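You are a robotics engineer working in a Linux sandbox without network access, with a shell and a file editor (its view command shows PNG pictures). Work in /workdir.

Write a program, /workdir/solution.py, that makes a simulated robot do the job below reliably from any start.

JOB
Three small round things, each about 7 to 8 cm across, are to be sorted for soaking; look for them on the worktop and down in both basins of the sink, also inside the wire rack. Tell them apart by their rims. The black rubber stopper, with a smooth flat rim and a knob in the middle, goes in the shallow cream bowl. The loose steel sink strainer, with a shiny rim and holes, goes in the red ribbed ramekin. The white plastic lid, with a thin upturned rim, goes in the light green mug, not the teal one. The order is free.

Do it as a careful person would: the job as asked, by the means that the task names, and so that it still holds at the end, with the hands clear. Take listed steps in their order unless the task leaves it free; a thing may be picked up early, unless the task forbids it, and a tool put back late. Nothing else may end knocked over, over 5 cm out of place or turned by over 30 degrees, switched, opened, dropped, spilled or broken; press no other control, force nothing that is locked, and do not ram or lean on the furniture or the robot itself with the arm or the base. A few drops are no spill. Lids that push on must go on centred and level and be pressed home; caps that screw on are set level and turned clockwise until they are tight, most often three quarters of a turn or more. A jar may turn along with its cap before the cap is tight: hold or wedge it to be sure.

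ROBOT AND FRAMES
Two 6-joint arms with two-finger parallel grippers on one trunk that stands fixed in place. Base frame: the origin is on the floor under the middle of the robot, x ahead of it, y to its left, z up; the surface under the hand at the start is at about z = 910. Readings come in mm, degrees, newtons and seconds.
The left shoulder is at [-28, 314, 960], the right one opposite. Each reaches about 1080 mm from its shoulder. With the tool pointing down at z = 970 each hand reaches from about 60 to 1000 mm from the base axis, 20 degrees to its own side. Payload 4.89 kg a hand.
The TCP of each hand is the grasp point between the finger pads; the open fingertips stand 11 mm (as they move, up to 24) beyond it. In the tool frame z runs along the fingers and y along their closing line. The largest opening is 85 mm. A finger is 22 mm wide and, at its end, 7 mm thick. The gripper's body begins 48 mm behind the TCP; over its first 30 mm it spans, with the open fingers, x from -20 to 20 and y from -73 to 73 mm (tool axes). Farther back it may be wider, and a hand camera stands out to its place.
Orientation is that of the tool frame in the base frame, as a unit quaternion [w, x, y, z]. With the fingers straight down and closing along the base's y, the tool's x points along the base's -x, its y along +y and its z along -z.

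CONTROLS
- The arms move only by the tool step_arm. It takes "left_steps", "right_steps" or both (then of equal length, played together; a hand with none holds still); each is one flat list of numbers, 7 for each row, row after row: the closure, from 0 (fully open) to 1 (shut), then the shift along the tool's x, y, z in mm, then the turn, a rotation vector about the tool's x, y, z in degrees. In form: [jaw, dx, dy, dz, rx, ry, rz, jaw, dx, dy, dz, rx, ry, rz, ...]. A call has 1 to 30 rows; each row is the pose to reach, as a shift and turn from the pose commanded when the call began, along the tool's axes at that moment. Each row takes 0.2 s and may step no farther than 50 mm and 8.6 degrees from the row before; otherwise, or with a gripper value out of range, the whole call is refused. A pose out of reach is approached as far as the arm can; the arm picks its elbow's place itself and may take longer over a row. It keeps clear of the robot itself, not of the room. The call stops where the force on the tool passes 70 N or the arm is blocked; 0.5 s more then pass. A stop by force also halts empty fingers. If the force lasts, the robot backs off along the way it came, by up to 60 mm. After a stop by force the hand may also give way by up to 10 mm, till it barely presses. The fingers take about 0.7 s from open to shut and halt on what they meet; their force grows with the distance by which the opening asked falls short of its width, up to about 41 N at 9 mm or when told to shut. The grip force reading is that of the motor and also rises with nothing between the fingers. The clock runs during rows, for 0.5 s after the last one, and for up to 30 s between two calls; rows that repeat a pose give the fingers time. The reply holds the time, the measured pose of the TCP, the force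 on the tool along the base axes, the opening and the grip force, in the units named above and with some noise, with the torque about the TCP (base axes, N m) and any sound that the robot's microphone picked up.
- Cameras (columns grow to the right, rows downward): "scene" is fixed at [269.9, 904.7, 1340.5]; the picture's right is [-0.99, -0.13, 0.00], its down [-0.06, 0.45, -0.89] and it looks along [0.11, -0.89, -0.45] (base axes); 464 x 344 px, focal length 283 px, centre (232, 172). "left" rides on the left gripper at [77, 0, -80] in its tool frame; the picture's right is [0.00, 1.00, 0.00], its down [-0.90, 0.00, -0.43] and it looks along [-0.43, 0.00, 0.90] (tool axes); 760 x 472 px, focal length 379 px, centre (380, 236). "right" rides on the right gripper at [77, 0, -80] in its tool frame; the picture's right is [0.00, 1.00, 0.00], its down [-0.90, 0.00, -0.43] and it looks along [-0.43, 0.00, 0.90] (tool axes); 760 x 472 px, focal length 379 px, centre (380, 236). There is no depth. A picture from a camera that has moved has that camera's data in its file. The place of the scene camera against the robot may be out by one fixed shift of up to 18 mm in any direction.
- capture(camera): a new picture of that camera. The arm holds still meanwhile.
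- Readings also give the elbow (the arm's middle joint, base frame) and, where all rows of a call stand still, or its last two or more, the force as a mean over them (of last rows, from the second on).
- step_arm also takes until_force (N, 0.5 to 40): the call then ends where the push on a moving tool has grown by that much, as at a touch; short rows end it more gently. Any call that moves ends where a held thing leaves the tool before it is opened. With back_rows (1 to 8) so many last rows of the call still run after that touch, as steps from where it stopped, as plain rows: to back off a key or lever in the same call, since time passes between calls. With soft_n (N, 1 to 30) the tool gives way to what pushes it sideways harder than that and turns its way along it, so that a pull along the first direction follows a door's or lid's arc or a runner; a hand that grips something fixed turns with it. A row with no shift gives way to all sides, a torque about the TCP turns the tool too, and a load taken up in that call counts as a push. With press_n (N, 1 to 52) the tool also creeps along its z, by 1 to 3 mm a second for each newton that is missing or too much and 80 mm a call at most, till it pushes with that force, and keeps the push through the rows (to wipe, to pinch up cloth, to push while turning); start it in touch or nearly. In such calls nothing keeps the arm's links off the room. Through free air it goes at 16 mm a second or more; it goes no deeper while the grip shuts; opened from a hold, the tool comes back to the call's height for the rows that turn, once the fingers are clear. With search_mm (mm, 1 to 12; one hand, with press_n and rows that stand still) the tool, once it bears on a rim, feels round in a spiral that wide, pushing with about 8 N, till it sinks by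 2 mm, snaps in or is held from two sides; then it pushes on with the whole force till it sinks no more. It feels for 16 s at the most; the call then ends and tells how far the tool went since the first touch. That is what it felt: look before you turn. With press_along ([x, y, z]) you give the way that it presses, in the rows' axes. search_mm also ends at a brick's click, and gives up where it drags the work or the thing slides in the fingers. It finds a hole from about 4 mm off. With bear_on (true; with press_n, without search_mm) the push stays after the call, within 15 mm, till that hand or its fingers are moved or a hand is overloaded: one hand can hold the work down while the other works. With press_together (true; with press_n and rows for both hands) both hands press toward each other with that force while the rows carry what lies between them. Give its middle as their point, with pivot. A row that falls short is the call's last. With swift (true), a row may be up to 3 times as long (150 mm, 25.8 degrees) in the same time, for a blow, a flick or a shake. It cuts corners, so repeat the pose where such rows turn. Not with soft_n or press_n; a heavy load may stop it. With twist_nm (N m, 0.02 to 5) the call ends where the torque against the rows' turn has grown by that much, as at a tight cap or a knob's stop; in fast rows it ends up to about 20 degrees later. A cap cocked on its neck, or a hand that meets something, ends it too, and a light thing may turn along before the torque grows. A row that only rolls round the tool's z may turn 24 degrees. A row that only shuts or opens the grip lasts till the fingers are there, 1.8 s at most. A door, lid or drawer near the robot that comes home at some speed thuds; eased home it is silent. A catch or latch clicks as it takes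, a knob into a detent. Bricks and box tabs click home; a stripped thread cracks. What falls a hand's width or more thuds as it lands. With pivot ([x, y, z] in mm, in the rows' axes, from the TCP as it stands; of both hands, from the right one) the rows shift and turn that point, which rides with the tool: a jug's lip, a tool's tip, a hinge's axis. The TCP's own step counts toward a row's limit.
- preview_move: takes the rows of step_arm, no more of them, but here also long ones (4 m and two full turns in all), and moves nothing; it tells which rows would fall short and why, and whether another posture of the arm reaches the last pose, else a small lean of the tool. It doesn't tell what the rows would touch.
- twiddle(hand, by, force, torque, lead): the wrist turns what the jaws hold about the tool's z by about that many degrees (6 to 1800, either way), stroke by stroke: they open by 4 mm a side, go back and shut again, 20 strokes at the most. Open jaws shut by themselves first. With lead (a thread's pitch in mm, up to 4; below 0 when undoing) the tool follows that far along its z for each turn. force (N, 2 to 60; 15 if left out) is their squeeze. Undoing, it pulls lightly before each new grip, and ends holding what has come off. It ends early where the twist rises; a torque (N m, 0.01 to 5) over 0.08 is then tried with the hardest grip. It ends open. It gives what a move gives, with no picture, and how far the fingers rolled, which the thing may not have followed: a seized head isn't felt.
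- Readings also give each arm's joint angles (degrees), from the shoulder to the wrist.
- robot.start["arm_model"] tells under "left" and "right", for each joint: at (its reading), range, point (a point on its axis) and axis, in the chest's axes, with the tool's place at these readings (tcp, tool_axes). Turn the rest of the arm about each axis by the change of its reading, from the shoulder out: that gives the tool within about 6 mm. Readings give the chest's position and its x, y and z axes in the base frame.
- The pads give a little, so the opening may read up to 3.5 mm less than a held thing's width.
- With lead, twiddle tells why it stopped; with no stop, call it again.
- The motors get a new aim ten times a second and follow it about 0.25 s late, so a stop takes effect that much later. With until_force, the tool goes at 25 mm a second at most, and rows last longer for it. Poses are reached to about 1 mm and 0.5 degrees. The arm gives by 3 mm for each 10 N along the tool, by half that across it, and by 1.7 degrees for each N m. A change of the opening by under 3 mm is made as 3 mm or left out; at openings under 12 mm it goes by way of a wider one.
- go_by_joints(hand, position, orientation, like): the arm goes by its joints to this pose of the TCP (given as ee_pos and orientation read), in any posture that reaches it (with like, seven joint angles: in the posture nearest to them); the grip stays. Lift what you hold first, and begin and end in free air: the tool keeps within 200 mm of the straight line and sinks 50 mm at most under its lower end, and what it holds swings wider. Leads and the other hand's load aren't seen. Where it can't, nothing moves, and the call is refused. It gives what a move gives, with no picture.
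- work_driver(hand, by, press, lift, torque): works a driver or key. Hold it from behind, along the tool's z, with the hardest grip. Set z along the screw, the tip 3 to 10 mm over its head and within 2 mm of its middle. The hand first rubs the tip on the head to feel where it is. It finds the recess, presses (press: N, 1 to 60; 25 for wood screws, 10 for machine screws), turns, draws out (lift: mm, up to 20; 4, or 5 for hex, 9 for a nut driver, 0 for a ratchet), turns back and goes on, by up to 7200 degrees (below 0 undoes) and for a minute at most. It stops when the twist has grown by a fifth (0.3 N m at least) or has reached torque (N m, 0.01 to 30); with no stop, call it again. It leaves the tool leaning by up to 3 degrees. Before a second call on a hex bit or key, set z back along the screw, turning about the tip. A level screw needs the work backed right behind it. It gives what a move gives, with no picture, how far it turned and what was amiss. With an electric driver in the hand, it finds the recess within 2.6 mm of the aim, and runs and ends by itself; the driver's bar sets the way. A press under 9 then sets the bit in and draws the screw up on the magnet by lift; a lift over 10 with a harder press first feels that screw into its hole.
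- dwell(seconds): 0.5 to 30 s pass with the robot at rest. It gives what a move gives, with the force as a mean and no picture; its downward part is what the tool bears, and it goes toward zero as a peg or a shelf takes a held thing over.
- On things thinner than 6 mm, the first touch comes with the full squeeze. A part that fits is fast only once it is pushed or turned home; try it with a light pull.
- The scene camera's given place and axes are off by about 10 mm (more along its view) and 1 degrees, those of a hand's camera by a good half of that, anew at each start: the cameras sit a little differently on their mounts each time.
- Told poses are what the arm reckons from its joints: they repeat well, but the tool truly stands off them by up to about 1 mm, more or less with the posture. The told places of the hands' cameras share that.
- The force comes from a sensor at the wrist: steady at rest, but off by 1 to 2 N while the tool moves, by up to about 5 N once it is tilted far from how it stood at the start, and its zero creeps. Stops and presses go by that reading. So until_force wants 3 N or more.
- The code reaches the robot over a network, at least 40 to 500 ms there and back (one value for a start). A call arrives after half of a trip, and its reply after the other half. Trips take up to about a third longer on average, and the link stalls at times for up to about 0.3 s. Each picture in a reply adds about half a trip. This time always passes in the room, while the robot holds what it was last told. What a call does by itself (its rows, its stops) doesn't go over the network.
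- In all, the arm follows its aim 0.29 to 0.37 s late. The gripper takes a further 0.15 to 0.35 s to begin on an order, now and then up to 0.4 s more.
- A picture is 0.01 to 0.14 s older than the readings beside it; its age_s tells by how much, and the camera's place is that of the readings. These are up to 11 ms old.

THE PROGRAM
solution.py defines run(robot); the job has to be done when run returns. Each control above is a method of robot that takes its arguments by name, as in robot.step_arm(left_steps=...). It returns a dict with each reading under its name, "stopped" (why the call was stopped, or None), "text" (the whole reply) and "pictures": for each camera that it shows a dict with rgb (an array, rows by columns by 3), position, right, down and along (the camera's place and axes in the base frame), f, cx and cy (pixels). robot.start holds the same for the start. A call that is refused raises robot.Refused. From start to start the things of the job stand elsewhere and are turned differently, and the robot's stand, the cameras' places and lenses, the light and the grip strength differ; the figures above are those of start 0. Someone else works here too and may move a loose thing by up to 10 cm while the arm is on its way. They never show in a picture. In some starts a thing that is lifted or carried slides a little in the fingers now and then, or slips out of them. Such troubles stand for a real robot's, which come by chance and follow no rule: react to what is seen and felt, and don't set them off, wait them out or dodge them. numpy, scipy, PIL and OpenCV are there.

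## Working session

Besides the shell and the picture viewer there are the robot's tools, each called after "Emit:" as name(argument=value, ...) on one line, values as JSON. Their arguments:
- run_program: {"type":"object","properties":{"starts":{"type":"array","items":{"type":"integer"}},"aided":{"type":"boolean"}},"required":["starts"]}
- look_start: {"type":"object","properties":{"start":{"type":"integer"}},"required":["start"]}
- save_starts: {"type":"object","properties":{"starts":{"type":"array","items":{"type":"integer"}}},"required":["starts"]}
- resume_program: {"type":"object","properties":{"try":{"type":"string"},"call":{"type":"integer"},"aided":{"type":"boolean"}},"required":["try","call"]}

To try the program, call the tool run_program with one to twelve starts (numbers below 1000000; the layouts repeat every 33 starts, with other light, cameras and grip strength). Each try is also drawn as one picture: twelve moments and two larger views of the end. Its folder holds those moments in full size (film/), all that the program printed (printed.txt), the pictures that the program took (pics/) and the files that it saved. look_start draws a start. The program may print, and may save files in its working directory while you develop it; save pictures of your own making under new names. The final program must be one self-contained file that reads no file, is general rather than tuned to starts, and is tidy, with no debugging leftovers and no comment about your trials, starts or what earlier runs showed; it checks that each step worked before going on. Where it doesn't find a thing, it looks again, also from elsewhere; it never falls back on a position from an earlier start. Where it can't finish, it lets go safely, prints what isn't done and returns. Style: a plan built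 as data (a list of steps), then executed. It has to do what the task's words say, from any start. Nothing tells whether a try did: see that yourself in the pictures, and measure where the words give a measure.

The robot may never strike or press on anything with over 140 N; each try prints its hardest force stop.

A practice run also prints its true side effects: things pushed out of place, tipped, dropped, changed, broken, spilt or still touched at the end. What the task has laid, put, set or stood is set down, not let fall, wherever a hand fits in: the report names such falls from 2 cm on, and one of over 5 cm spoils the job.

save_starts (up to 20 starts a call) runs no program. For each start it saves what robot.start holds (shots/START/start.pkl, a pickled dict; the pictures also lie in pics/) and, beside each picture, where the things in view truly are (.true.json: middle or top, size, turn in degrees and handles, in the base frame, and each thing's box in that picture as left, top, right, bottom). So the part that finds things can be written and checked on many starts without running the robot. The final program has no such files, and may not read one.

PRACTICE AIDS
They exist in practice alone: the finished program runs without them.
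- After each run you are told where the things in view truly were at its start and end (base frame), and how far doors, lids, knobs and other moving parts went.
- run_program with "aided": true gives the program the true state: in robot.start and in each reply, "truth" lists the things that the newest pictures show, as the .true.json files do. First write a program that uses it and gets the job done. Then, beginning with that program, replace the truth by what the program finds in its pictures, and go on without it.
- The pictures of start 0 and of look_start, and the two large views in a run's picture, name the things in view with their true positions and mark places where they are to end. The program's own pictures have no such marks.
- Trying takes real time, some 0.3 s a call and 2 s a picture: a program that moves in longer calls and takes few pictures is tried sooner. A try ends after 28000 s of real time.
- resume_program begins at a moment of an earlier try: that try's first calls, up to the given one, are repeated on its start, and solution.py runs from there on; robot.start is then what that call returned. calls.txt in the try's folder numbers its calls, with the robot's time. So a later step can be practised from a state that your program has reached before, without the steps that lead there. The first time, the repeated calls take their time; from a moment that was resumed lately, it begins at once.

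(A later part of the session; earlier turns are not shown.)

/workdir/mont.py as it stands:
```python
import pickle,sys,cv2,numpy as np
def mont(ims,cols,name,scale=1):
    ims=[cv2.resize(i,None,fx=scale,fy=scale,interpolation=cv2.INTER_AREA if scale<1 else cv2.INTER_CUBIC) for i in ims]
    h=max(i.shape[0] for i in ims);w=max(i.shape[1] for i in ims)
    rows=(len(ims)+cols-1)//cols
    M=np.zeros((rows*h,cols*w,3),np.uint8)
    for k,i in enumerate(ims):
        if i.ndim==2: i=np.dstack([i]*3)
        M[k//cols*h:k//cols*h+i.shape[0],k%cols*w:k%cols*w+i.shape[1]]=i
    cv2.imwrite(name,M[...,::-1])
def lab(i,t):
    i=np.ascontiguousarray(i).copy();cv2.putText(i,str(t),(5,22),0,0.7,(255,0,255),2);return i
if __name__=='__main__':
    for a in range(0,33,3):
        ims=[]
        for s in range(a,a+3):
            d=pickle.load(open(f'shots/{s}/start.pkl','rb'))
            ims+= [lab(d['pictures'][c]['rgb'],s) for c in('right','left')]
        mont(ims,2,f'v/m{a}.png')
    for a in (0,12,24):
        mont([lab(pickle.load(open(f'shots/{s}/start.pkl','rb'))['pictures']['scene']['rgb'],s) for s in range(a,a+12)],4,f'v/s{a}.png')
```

View /workdir/v/a.png

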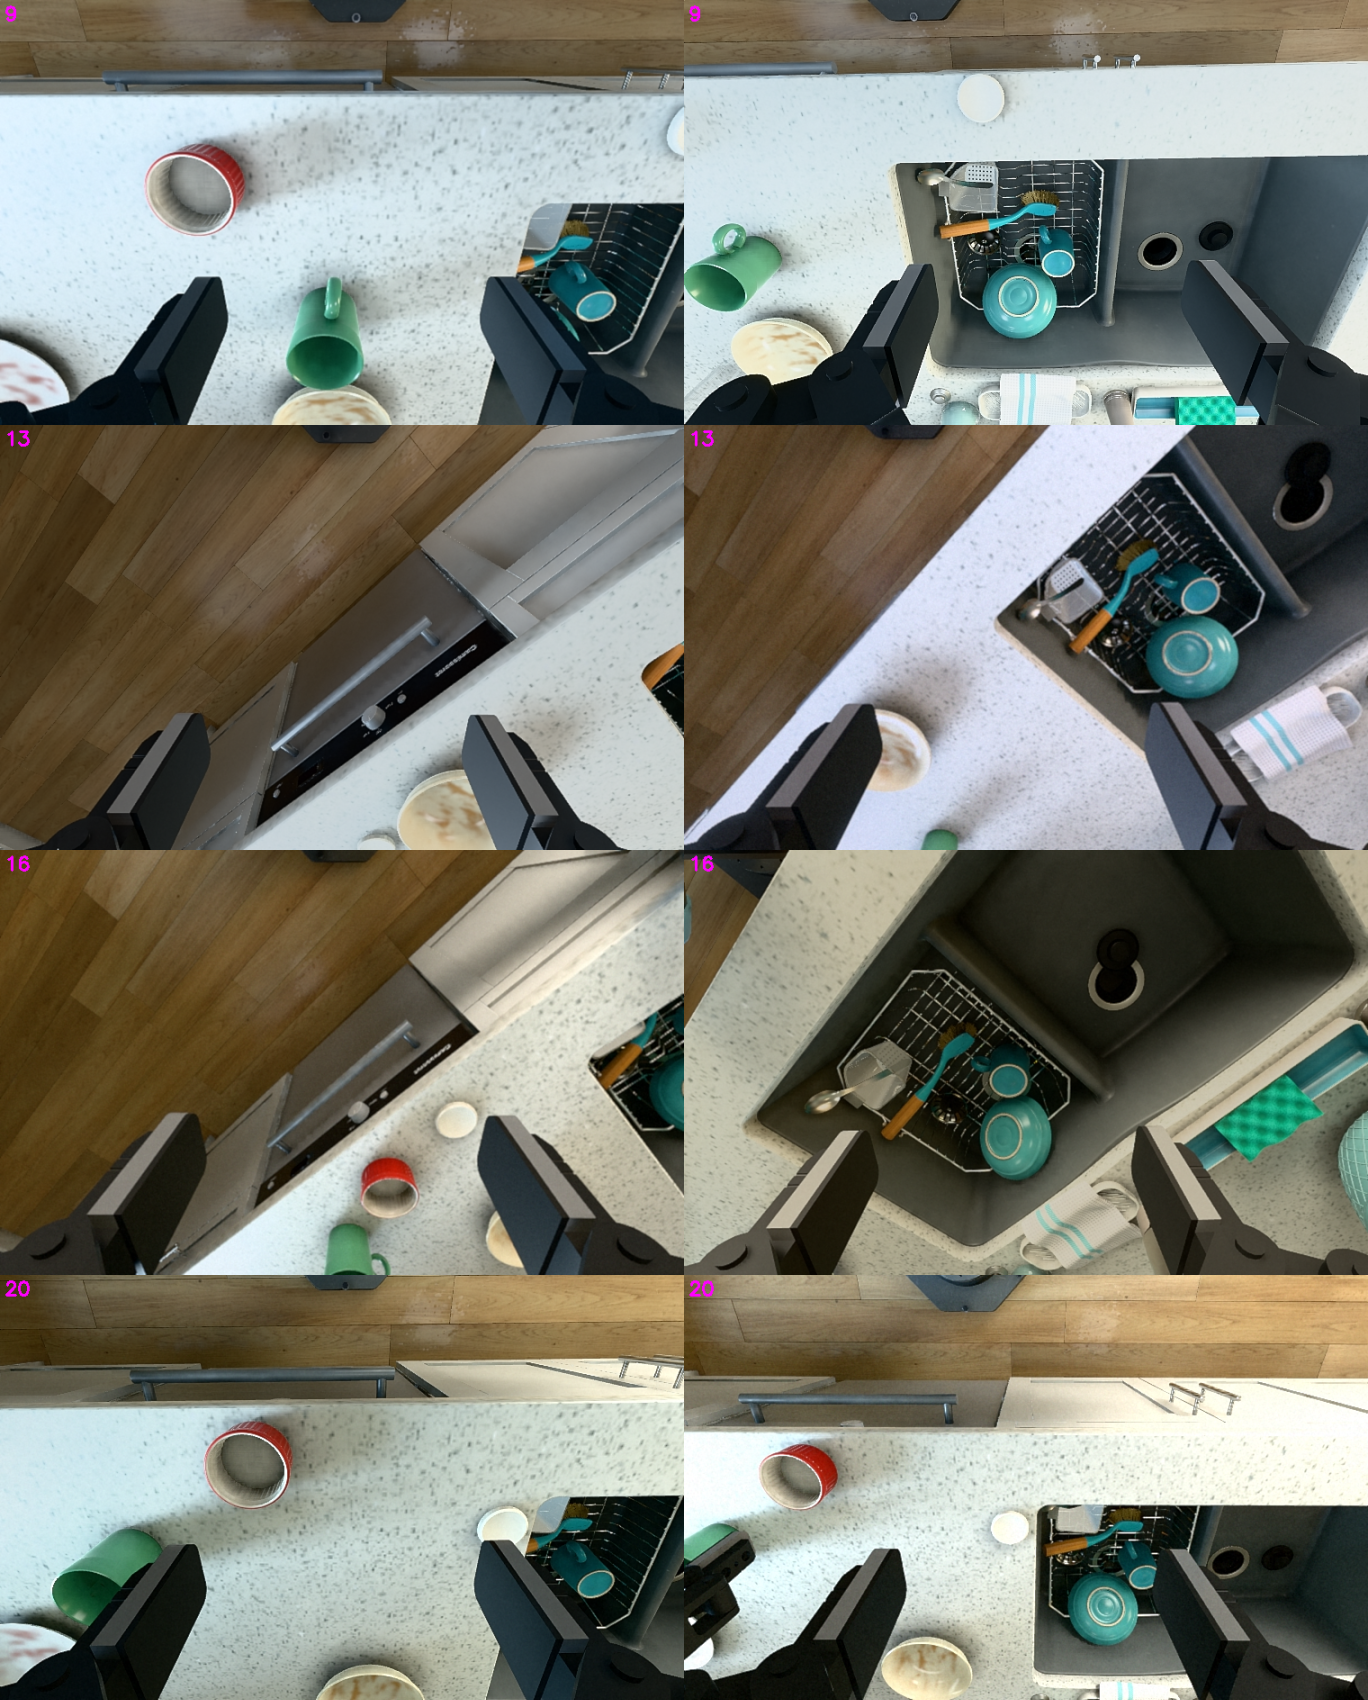

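View /workdir/v/b.png

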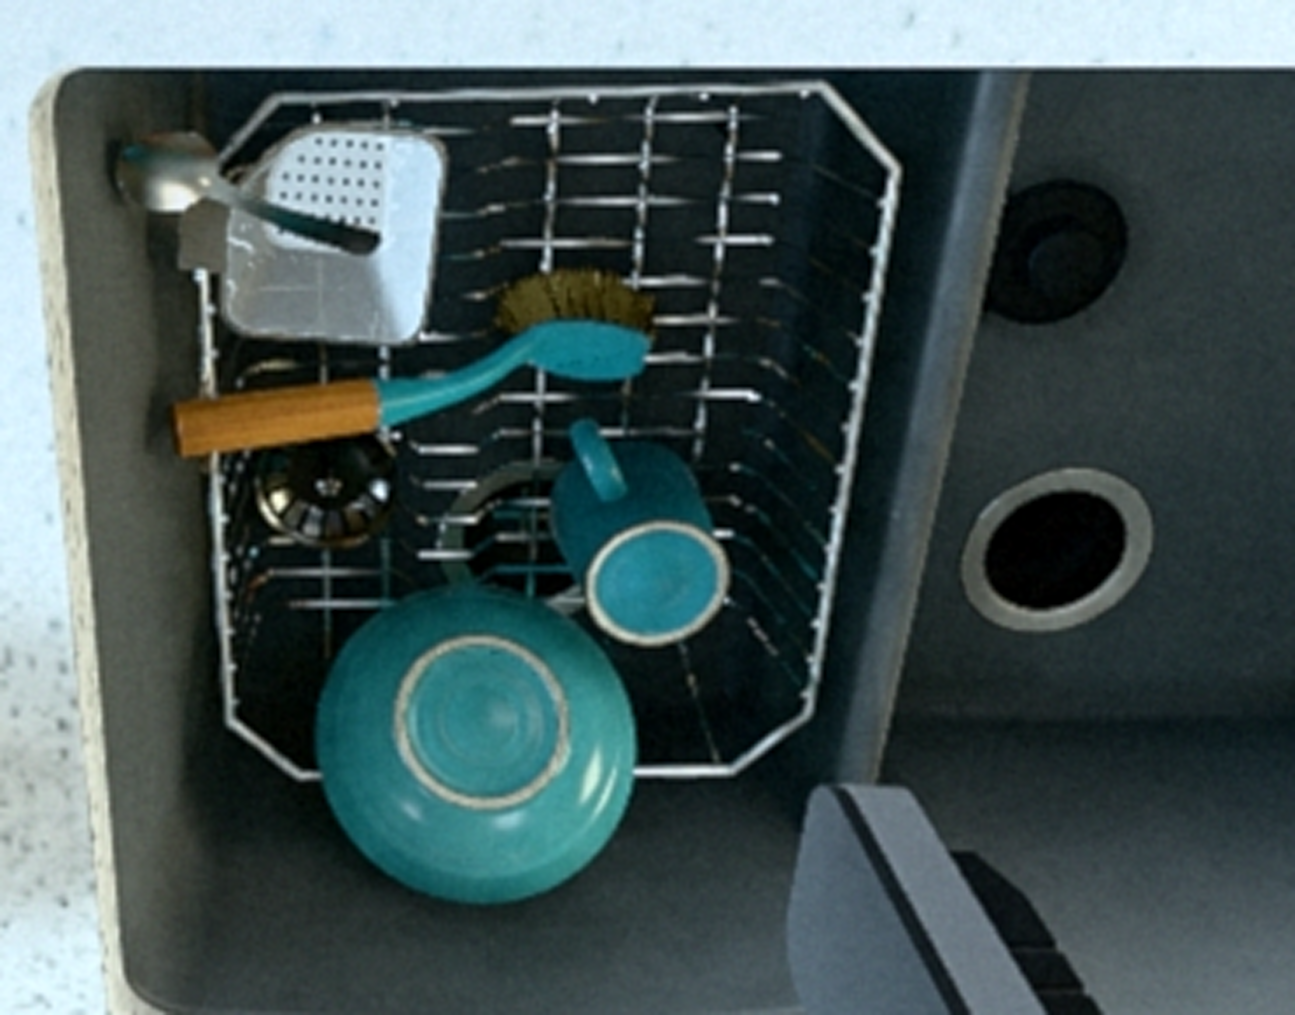

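```bash
cd /workdir; cat > tab2.py <<'E'
import json,pickle,glob,sys
import numpy as np
from scipy.spatial.transform import Rotation as Ro
for s in range(33):
    d=pickle.load(open(f'shots/{s}/start.pkl','rb'))
    T={}
    for c in ('scene','left','right'):
        for t in json.load(open(f'shots/{s}/pics/000_{c}.true.json'))['things']:
            T[t['name']]=t
    o=f'{s:2d} yaw{T["sink strainer"]["yaw"]+90:4.0f} '
    for n in ['sink stopper','cream bowl','sink strainer','ramekin','plastic lid','green mug']:
        c=np.array(T[n]['centre'][:2]);o+=f"{n.split()[-1][:4]} {np.linalg.norm(c-[60,420]):4.0f}/{np.linalg.norm(c-[60,-420]):4.0f} "
    a=np.radians(T["sink strainer"]["yaw"]+90);R=np.array([[np.cos(a),np.sin(a)],[-np.sin(a),np.cos(a)]])
    o+=' stop rel '+str(np.round(R@(np.array(T['sink stopper']['centre'][:2])-T['sink strainer']['centre'][:2])))
    for h in('left',):
        q=d[h+'_orientation'];R=Ro.from_quat(q[1:]+q[:1]).as_matrix();p=d['pictures'][h]
        o+=f" cam {np.round(R.T@(p['position']-d[h+'_ee_pos']))} {np.round(R.T@p['along'],2)} {np.round(R.T@p['right'],2)}"
    print(o)
E
python3 tab2.py
```

```text
 0 yaw   0 stop  455/ 908 bowl  935/ 615 stra  730/ 698 rame 1020/ 323 lid  917/ 324 mug 1173/ 594  stop rel [-125.  395.] cam [ 76.   0. -80.] [-0.43  0.    0.9 ] [ 0.  1. -0.]
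 1 yaw   0 stop  841/1194 bowl  851/ 596 stra  829/ 852 rame  808/ 435 lid  878/ 371 mug 1153/ 560  stop rel [113. 404.] cam [ 78.   2. -80.] [-0.43  0.    0.9 ] [ 0.  1. -0.]
 2 yaw   0 stop  499/ 879 bowl 1038/ 616 stra  870/ 738 rame 1052/ 436 lid  678/ 416 mug 1210/ 631  stop rel [-190.  439.] cam [ 76.  -1. -80.] [-0.43 -0.    0.9 ] [-0.  1.  0.]
 3 yaw   0 stop  470/ 863 bowl 1037/ 535 stra  867/ 608 rame 1004/ 288 lid  818/ 243 mug 1239/ 803  stop rel [-120.  539.] cam [ 78.   1. -80.] [-0.43 -0.    0.9 ] [0. 1. 0.]
 4 yaw   0 stop  848/1223 bowl 1148/ 739 stra  922/ 849 rame 1209/ 540 lid  949/ 431 mug 1307/ 717  stop rel [ 70. 539.] cam [ 77.  -1. -80.] [-0.43  0.    0.9 ] [0. 1. 0.]
 5 yaw   0 stop  741/1112 bowl 1027/ 682 stra  881/ 804 rame 1227/ 587 lid  927/ 430 mug 1312/ 722  stop rel [ 14. 486.] cam [ 76.   0. -80.] [-0.43 -0.    0.9 ] [-0.  1.  0.]
 6 yaw   0 stop  901/1180 bowl 1167/ 738 stra  896/ 871 rame 1017/ 510 lid  886/ 702 mug 1350/ 852  stop rel [121. 372.] cam [ 78.   0. -80.] [-0.43 -0.    0.9 ] [0. 1. 0.]
 7 yaw   0 stop  790/1158 bowl  984/ 740 stra  829/ 852 rame 1086/ 536 lid  673/ 548 mug 1234/ 712  stop rel [ 62. 403.] cam [ 77.  -1. -80.] [-0.43  0.    0.9 ] [-0.  1. -0.]
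 8 yaw   0 stop  846/1275 bowl 1017/ 774 stra  873/ 895 rame  882/ 456 lid  796/ 663 mug 1182/ 682  stop rel [ 59. 519.] cam [ 78.  -0. -80.] [-0.43 -0.    0.9 ] [0. 1. 0.]
 9 yaw   0 stop  816/1446 bowl  900/ 838 stra  693/ 969 rame  727/ 441 lid  337/ 809 mug  730/ 652  stop rel [ 18. 575.] cam [ 77.  -1. -80.] [-0.43  0.    0.9 ] [0. 1. 0.]
10 yaw   0 stop  643/1075 bowl  931/ 605 stra  853/ 826 rame 1046/ 505 lid  643/ 502 mug 1078/ 814  stop rel [-84. 468.] cam [ 75.  -0. -80.] [-0.43  0.    0.9 ] [-0.  1. -0.]
11 yaw   0 stop  800/1194 bowl 1100/ 744 stra  896/ 871 rame  972/ 511 lid  875/ 690 mug 1233/ 700  stop rel [ 22. 494.] cam [ 77.   1. -80.] [-0.43  0.    0.9 ] [0. 1. 0.]
12 yaw   0 stop  518/1000 bowl  728/ 494 stra  674/ 760 rame  858/ 272 lid  641/ 351 mug  982/ 547  stop rel [-60. 362.] cam [ 76.  -1. -80.] [-0.43 -0.    0.9 ] [-0.  1. -0.]
13 yaw  45 stop  589/1395 bowl  735/ 898 stra  616/1184 rame 1040/1021 lid  884/ 929 mug 1007/1169  stop rel [  7. 479.] cam [ 78.  -0. -80.] [-0.43 -0.    0.9 ] [-0.  1.  0.]
14 yaw   0 stop  770/1115 bowl 1012/ 755 stra  965/ 895 rame 1058/ 501 lid  821/ 531 mug 1242/ 934  stop rel [-58. 465.] cam [ 78.   1. -80.] [-0.43 -0.    0.9 ] [0. 1. 0.]
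15 yaw   0 stop  716/1111 bowl 1091/ 768 stra  896/ 871 rame 1134/ 588 lid  826/ 548 mug 1300/ 817  stop rel [-61. 457.] cam [ 76.  -1. -80.] [-0.43  0.    0.9 ] [ 0.  1. -0.]
16 yaw  45 stop  600/1407 bowl  769/1085 stra  616/1184 rame  758/ 854 lid  610/ 829 mug  919/ 961  stop rel [ 16. 486.] cam [ 78.  -0. -80.] [-0.43  0.    0.9 ] [ 0.  1. -0.]
17 yaw   0 stop  872/1469 bowl  751/ 781 stra  754/ 971 rame  781/ 553 lid  454/ 792 mug 1034/ 905  stop rel [ 40. 609.] cam [ 78.  -1. -80.] [-0.43  0.    0.9 ] [0. 1. 0.]
18 yaw   0 stop  699/1077 bowl  777/ 609 stra  743/ 769 rame  850/ 394 lid  671/ 504 mug  913/ 536  stop rel [ 71. 376.] cam [ 78.  -1. -80.] [-0.43  0.    0.9 ] [ 0.  1. -0.]
19 yaw   0 stop  785/ 981 bowl 1132/ 753 stra  941/ 767 rame 1366/ 672 lid 1113/ 510 mug 1416/ 806  stop rel [ 28. 383.] cam [ 77.  -1. -80.] [-0.43  0.    0.9 ] [-0.  1. -0.]
20 yaw   0 stop  905/1523 bowl  912/ 925 stra  734/1040 rame  677/ 496 lid  555/ 782 mug  917/ 554  stop rel [ 43. 571.] cam [ 78.   0. -80.] [-0.43 -0.    0.9 ] [-0.  1.  0.]
21 yaw   0 stop  842/1233 bowl  923/ 626 stra  853/ 826 rame 1260/ 619 lid  889/ 456 mug 1136/ 647  stop rel [113. 510.] cam [ 77.   2. -80.] [-0.43 -0.    0.9 ] [0. 1. 0.]
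22 yaw   0 stop  697/1006 bowl 1100/ 747 stra  881/ 804 rame 1043/ 445 lid  577/ 550 mug 1229/ 709  stop rel [-38. 390.] cam [ 77.  -1. -80.] [-0.43  0.    0.9 ] [0. 1. 0.]
23 yaw   0 stop  445/ 894 bowl  812/ 527 stra  730/ 698 rame  932/ 273 lid  568/ 445 mug  965/ 449  stop rel [-136.  385.] cam [ 78.   1. -80.] [-0.43  0.    0.9 ] [ 0.  1. -0.]
24 yaw   0 stop  687/1233 bowl  903/ 734 stra  761/ 837 rame 1112/ 450 lid  614/ 494 mug  998/ 549  stop rel [-21. 551.] cam [ 78.  -1. -80.] [-0.43  0.    0.9 ] [-0.  1. -0.]
25 yaw   0 stop  449/ 884 bowl  925/ 567 stra  730/ 698 rame  980/ 284 lid  621/ 394 mug 1104/ 565  stop rel [-134.  372.] cam [ 77.  -1. -80.] [-0.43 -0.    0.9 ] [0. 1. 0.]
26 yaw   0 stop  581/ 988 bowl  899/ 643 stra  743/ 769 rame  971/ 292 lid  974/ 445 mug 1118/ 614  stop rel [-48. 357.] cam [ 78.   0. -80.] [-0.43 -0.    0.9 ] [-0.  1. -0.]
27 yaw   0 stop  545/ 866 bowl 1060/ 372 stra  866/ 672 rame 1330/ 572 lid  890/ 379 mug 1328/ 700  stop rel [-103.  446.] cam [ 77.  -1. -80.] [-0.43  0.    0.9 ] [ 0.  1. -0.]
28 yaw   0 stop  887/1224 bowl 1055/ 691 stra  873/ 895 rame  852/ 477 lid  958/ 717 mug 1212/ 731  stop rel [109. 400.] cam [ 78.  -0. -80.] [-0.43  0.    0.9 ] [ 0.  1. -0.]
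29 yaw   0 stop  606/1081 bowl  874/ 638 stra  605/ 757 rame  875/ 200 lid  586/ 349 mug  995/ 412  stop rel [ 76. 354.] cam [ 77.  -1. -80.] [-0.43  0.    0.9 ] [ 0.  1. -0.]
30 yaw   0 stop  706/1357 bowl  797/ 701 stra  658/ 899 rame  999/ 416 lid  704/ 473 mug  940/ 575  stop rel [-33. 577.] cam [ 78.  -0. -80.] [-0.43  0.    0.9 ] [ 0.  1. -0.]
31 yaw   0 stop  713/1105 bowl 1100/ 765 stra  922/ 849 rame 1066/ 472 lid  880/ 626 mug 1349/ 807  stop rel [-64. 501.] cam [ 78.   0. -80.] [-0.43  0.    0.9 ] [-0.  1. -0.]
32 yaw   0 stop  597/1049 bowl  992/ 697 stra  811/ 783 rame 1062/ 411 lid  795/ 487 mug 1185/ 618  stop rel [-80. 469.] cam [ 76.   0. -80.] [-0.43 -0.    0.9 ] [-0.  1.  0.]
```

Emit:
look_start(start=13)

```text
time: 0.0
left_ee_pos: [393.4, 399.6, 1304.0]
left_orientation: [0.0, 0.0, 1.0, 0.001]
left_wrist_force: [0.0, 0.0, 0.0]
left_ft_torque: [0.0, 0.0, 0.0]
left_finger_gap: 85.2
left_finger_force: 0.1
left_joint angles: [-20.1, -19.2, 0.0, 81.1, 61.9, 90.1, -20.1]
left_elbow: [-69.0, 364.9, 1361.1]
right_ee_pos: [387.5, -8.9, 1191.0]
right_orientation: [-0.001, -0.001, 1.0, 0.001]
right_wrist_force: [0.0, 0.0, 0.0]
right_ft_torque: [0.0, 0.0, 0.0]
right_finger_gap: 85.2
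right_finger_force: 0.1
right_joint angles: [36.7, 2.6, 0.0, 80.2, 82.8, 89.9, 36.6]
right_elbow: [72.0, -403.1, 1384.8]
chest position: [0.1, -0.0, 960.0]
chest axes: [[1.0, 0.0, 0.0], [0.0, 1.0, 0.0], [0.0, 0.0, 1.0]]
pictures: runs/003_start13/pics/000_scene.png, runs/003_start13/pics/000_right.png, runs/003_start13/pics/000_left.png
```

View /workdir/runs/003_start13/pics/000_scene.png

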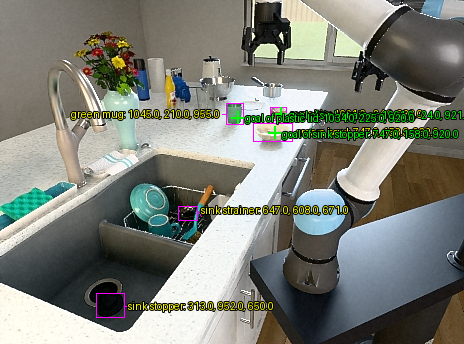

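```bash
cd /workdir; mkdir -p dev; cat > dev/base.py <<'E'
import pickle, numpy as np
from scipy.spatial.transform import Rotation as Ro
DOWN=np.diag([-1.,1,-1])
def rot(ax,deg):
    v=np.zeros(3);v['xyz'.index(ax)]=np.radians(deg);return Ro.from_rotvec(v).as_matrix()
def ori(yaw=0,pitch=0,roll=0):
    # pitch>0: fingers point forward
    return rot('z',yaw)@rot('y',-pitch)@rot('x',roll)@DOWN
class X:
    def __init__(s,robot):
        s.r=robot;s.s=dict(robot.start);s.jaw={'left':0.,'right':0.};s.log=[]
    def pose(s,h):
        q=s.s[h+'_orientation'];return np.array(s.s[h+'_ee_pos'],float),Ro.from_quat(list(q[1:])+[q[0]]).as_matrix()
    def upd(s,r):
        s.s.update(r);s.last=r
        if r.get('stopped'):print('STOP',r['stopped'])
        return r
    def go(s,h,p,R=None,jaw=None,step=40,**k):
        p=np.array(p,float)
        if jaw is not None:s.jaw[h]=jaw
        while True:
            p0,R0=s.pose(h)
            if R is None:R=R0
            d=R0.T@(p-p0);w=np.degrees(Ro.from_matrix(R0.T@R).as_rotvec())
            n=int(max(1,np.ceil(np.linalg.norm(d)/step),np.ceil(np.linalg.norm(w)/8)))
            rows=[]
            for i in range(1,min(n,28)+1):rows+=[s.jaw[h],*(d*i/n),*(w*i/n)]
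            rows+=rows[-7:]*2
            r=s.upd(s.r.step_arm(**{h+'_steps':[float(x) for x in rows]},**k))
            if n<=28 or r.get('stopped'):return r
    def snap(s,c,tag=''):
        r=s.upd(s.r.capture(camera=c))
        e={k:v for k,v in s.s.items() if k not in('pictures','arm_model')};e['pic']=r['pictures'][c];e['cam']=c;e['tag']=tag
        s.log.append(e);return e
    def truth(s):
        return {t['name']:t for t in s.r.start['truth']} if isinstance(s.r.start['truth'],list) else s.r.start['truth']
    def save(s):
        pickle.dump(s.log,open('log.pkl','wb'))
E
cat > dev/e1.py <<'E'
def run(robot):
    x=X(robot)
    try:
        print(str(robot.start.get('truth'))[:600])
        r=x.go('left',[450,0,1150],ori(0,0));print(r['text']);print(list(r['pictures']))
        r=x.snap('left');print(x.last['text'])
        for p,o in [([520,-20,1080],ori(0,-15)),([620,-20,1050],ori(0,-25)),([620,60,1050],ori(0,-25)),([600,40,1050],ori(50,-15)),([600,-40,1050],ori(-50,-15)),
                    ([600,-30,980],ori(-90,-10)),([600,-20,980],ori(0,-10)),([640,20,930],ori(0,-10)),([640,20,930],ori(0,0)),([560,60,930],ori(0,0)),([640,30,880],ori(-45,0)),([640,30,880],ori(-90,0)),([640,30,950],ori(-90,0)),([480,100,1050],ori(0,0)),([480,300,1050],ori(0,-10)),([480,450,1050],ori(0,-10)),([480,450,1100],ori(30,10)),([480,380,900],ori(0,0)),([500,370,780],ori(0,0)),([500,370,1000],ori(0,0)),([380,300,1200],ori(0,0)),([380,300,1250],ori(0,45)),([380,100,1250],ori(0,45)),([380,200,1250],ori(0,0))]:
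            x.go('left',p,o);x.snap('left')
        for p,o in [([450,-450,1150],ori(0,-10)),([400,-438,1020],ori(0,-20)),([383,-438,960],ori(0,0)),([350,-438,960],ori(0,30)),([383,-438,1020],ori(0,0)),([352,-557,1020],ori(0,0)),([400,-557,1020],ori(0,-25)),([600,-557,1100],ori(0,0)),([680,-609,1070],ori(0,-25)),([600,-609,1060],ori(0,10)),([700,-295,1080],ori(0,-25)),([560,-295,1020],ori(0,25)),([500,-450,1250],ori(0,40)),([400,-300,1250],ori(0,0)),([400,-150,1250],ori(80,50))]:
            x.go('right',p,o);x.snap('right')
        x.snap('scene')
    finally:
        x.save()
E
cat dev/base.py dev/e1.py > solution.py
```

```text
(no output)
```

Emit:
run_program(starts=[0], aided=true)

```text
start 0: the program ran to its end; ended at 123 s after 81 calls; force stops 0; side effects: none; picture: runs/004_start0/film.png
truly, at the start (base frame, mm): sink stopper middle [512.0, 368.0, 650.0], turned -121.0 degrees; cream bowl middle [662.0, -295.0, 932.0], turned -148.0 degrees; sink strainer middle [637.0, -27.0, 671.0], turned -90.0 degrees; ramekin middle [352.0, -557.0, 933.0], turned -38.0 degrees; plastic lid middle [383.0, -438.0, 915.0], turned -111.0 degrees; green mug middle [623.0, -609.0, 955.0], turned 180.0 degrees
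truly, at the end (base frame, mm): sink stopper middle [512.0, 368.0, 650.0], turned -121.0 degrees; cream bowl middle [662.0, -295.0, 932.0], turned -148.0 degrees; sink strainer middle [637.0, -27.0, 671.0], turned -90.0 degrees; ramekin middle [352.0, -557.0, 933.0], turned -38.0 degrees; plastic lid middle [383.0, -438.0, 915.0], turned -111.0 degrees; green mug middle [623.0, -609.0, 955.0], turned 180.0 degrees; tap spout middle [780.0, 288.0, 1233.0], turned to 0.0 degrees (shut 0.0, open 60.0)
truly, parts that move: tap spout turns from 0 (shut) to 60 (open) degrees: 0 at the start, 0 to 0 on the way, 0 at the end; disposer button slides from 0 (shut) to 5 (open) mm: -0 at the start, -0 to -0 on the way, -0 at the end; tap lever turns from 0 (shut) to 30 (open) degrees: -0 at the start, -0 to -0 on the way, -0 at the end; temperature collar turns from 0 (shut) to 90 (open) degrees: -0 at the start, -0 to -0 on the way, -0 at the end
[{'name': 'sink stopper', 'centre': [512.0, 368.0, 650.0], 'size': [81.0, 81.0, 25.0], 'yaw': -121.0, 'tilt': 0, 'foot_top_z': [638.0, 663.0]}, {'name': 'cream bowl', 'centre': [662.0, -295.0, 932.0], 'size': [176.0, 173.0, 45.0], 'yaw': -148.0, 'tilt': 0, 'foot_top_z': [910.0, 955.0]}, {'name': 'sink strainer', 'centre': [637.0, -27.0, 671.0], 'size': [82.0, 78.0, 31.0], 'yaw': -90.0, 'tilt': 0, 'foot_top_z': [655.0, 686.0]}, {'name': 'ramekin', 'centre': [352.0, -557.0, 933.0], 'size': [90.0, 88.0, 46.0], 'yaw': -38.0, 'tilt': 0, 'foot_top_z': [910.0, 956.0]}, {'name': 'plastic lid', 'centre
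time: 2.0
left_ee_pos: [450.1, 0.4, 1150.2]
left_orientation: [0.0, 0.0, 1.0, 0.0]
left_wrist_force: [-0.2, 0.4, 0.0]
left_mean force: [0.26, 0.2, -0.29]
left_ft_torque: [-0.07, -0.04, 0.01]
left_finger_gap: 85.3
left_finger_force: 0.0
left_joint angles: [33.6, 8.8, 0.0, 79.4, 88.2, 90.0, 33.6]
left_elbow: [110.0, 377.9, 1379.9]
right_ee_pos: [466.4, -525.3, 1266.0]
right_orientation: [0.001, 0.0, 1.0, -0.001]
right_wrist_force: [-0.3, 0.2, 0.2]
right_mean force: [-0.3, 0.24, 0.32]
right_ft_torque: [-0.06, -0.04, 0.0]
right_finger_gap: 85.3
right_finger_force: 0.1
right_joint angles: [-33.2, -9.9, 0.0, 80.6, 70.9, 90.0, -33.2]
right_elbow: [3.1, -374.2, 1379.0]
left joints allow a turn about the tool's z of: [200.0, -140.0]
chest position: [0.0, 0.1, 960.2]
chest axes: [[1.0, 0.0, 0.0], [0.0, 1.0, 0.0], [0.0, 0.0, 1.0]]
[]
taken
```

```bash
cd /workdir; ls runs/004_start0 runs/004_start0/film; head -8 runs/004_start0/calls.txt; cat > m3.py <<'E'
from mont import *
L=pickle.load(open('runs/004_start0/log.pkl','rb'))
I=[lab(e['pic']['rgb'],i) for i,e in enumerate(L)]
mont(I[1:13],3,'v/a.png',0.8);mont(I[13:25],3,'v/b.png',0.8);mont(I[25:40],3,'v/c.png',0.8)
E
python3 m3.py
```

```text
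runs/004_start0:
calls.txt
film
film.png
log.pkl
pics
printed.txt
solution.py

runs/004_start0/film:
00_0s.png
01_13s.png
02_27s.png
03_39s.png
04_51s.png
05_64s.png
06_70s.png
07_82s.png
08_93s.png
09_104s.png
10_118s.png
11_123s.png
1 2.0 s step_arm
2 2.4 s capture
3 4.6 s step_arm
4 4.9 s capture
5 7.1 s step_arm
6 7.5 s capture
7 9.5 s step_arm
8 9.9 s capture
```

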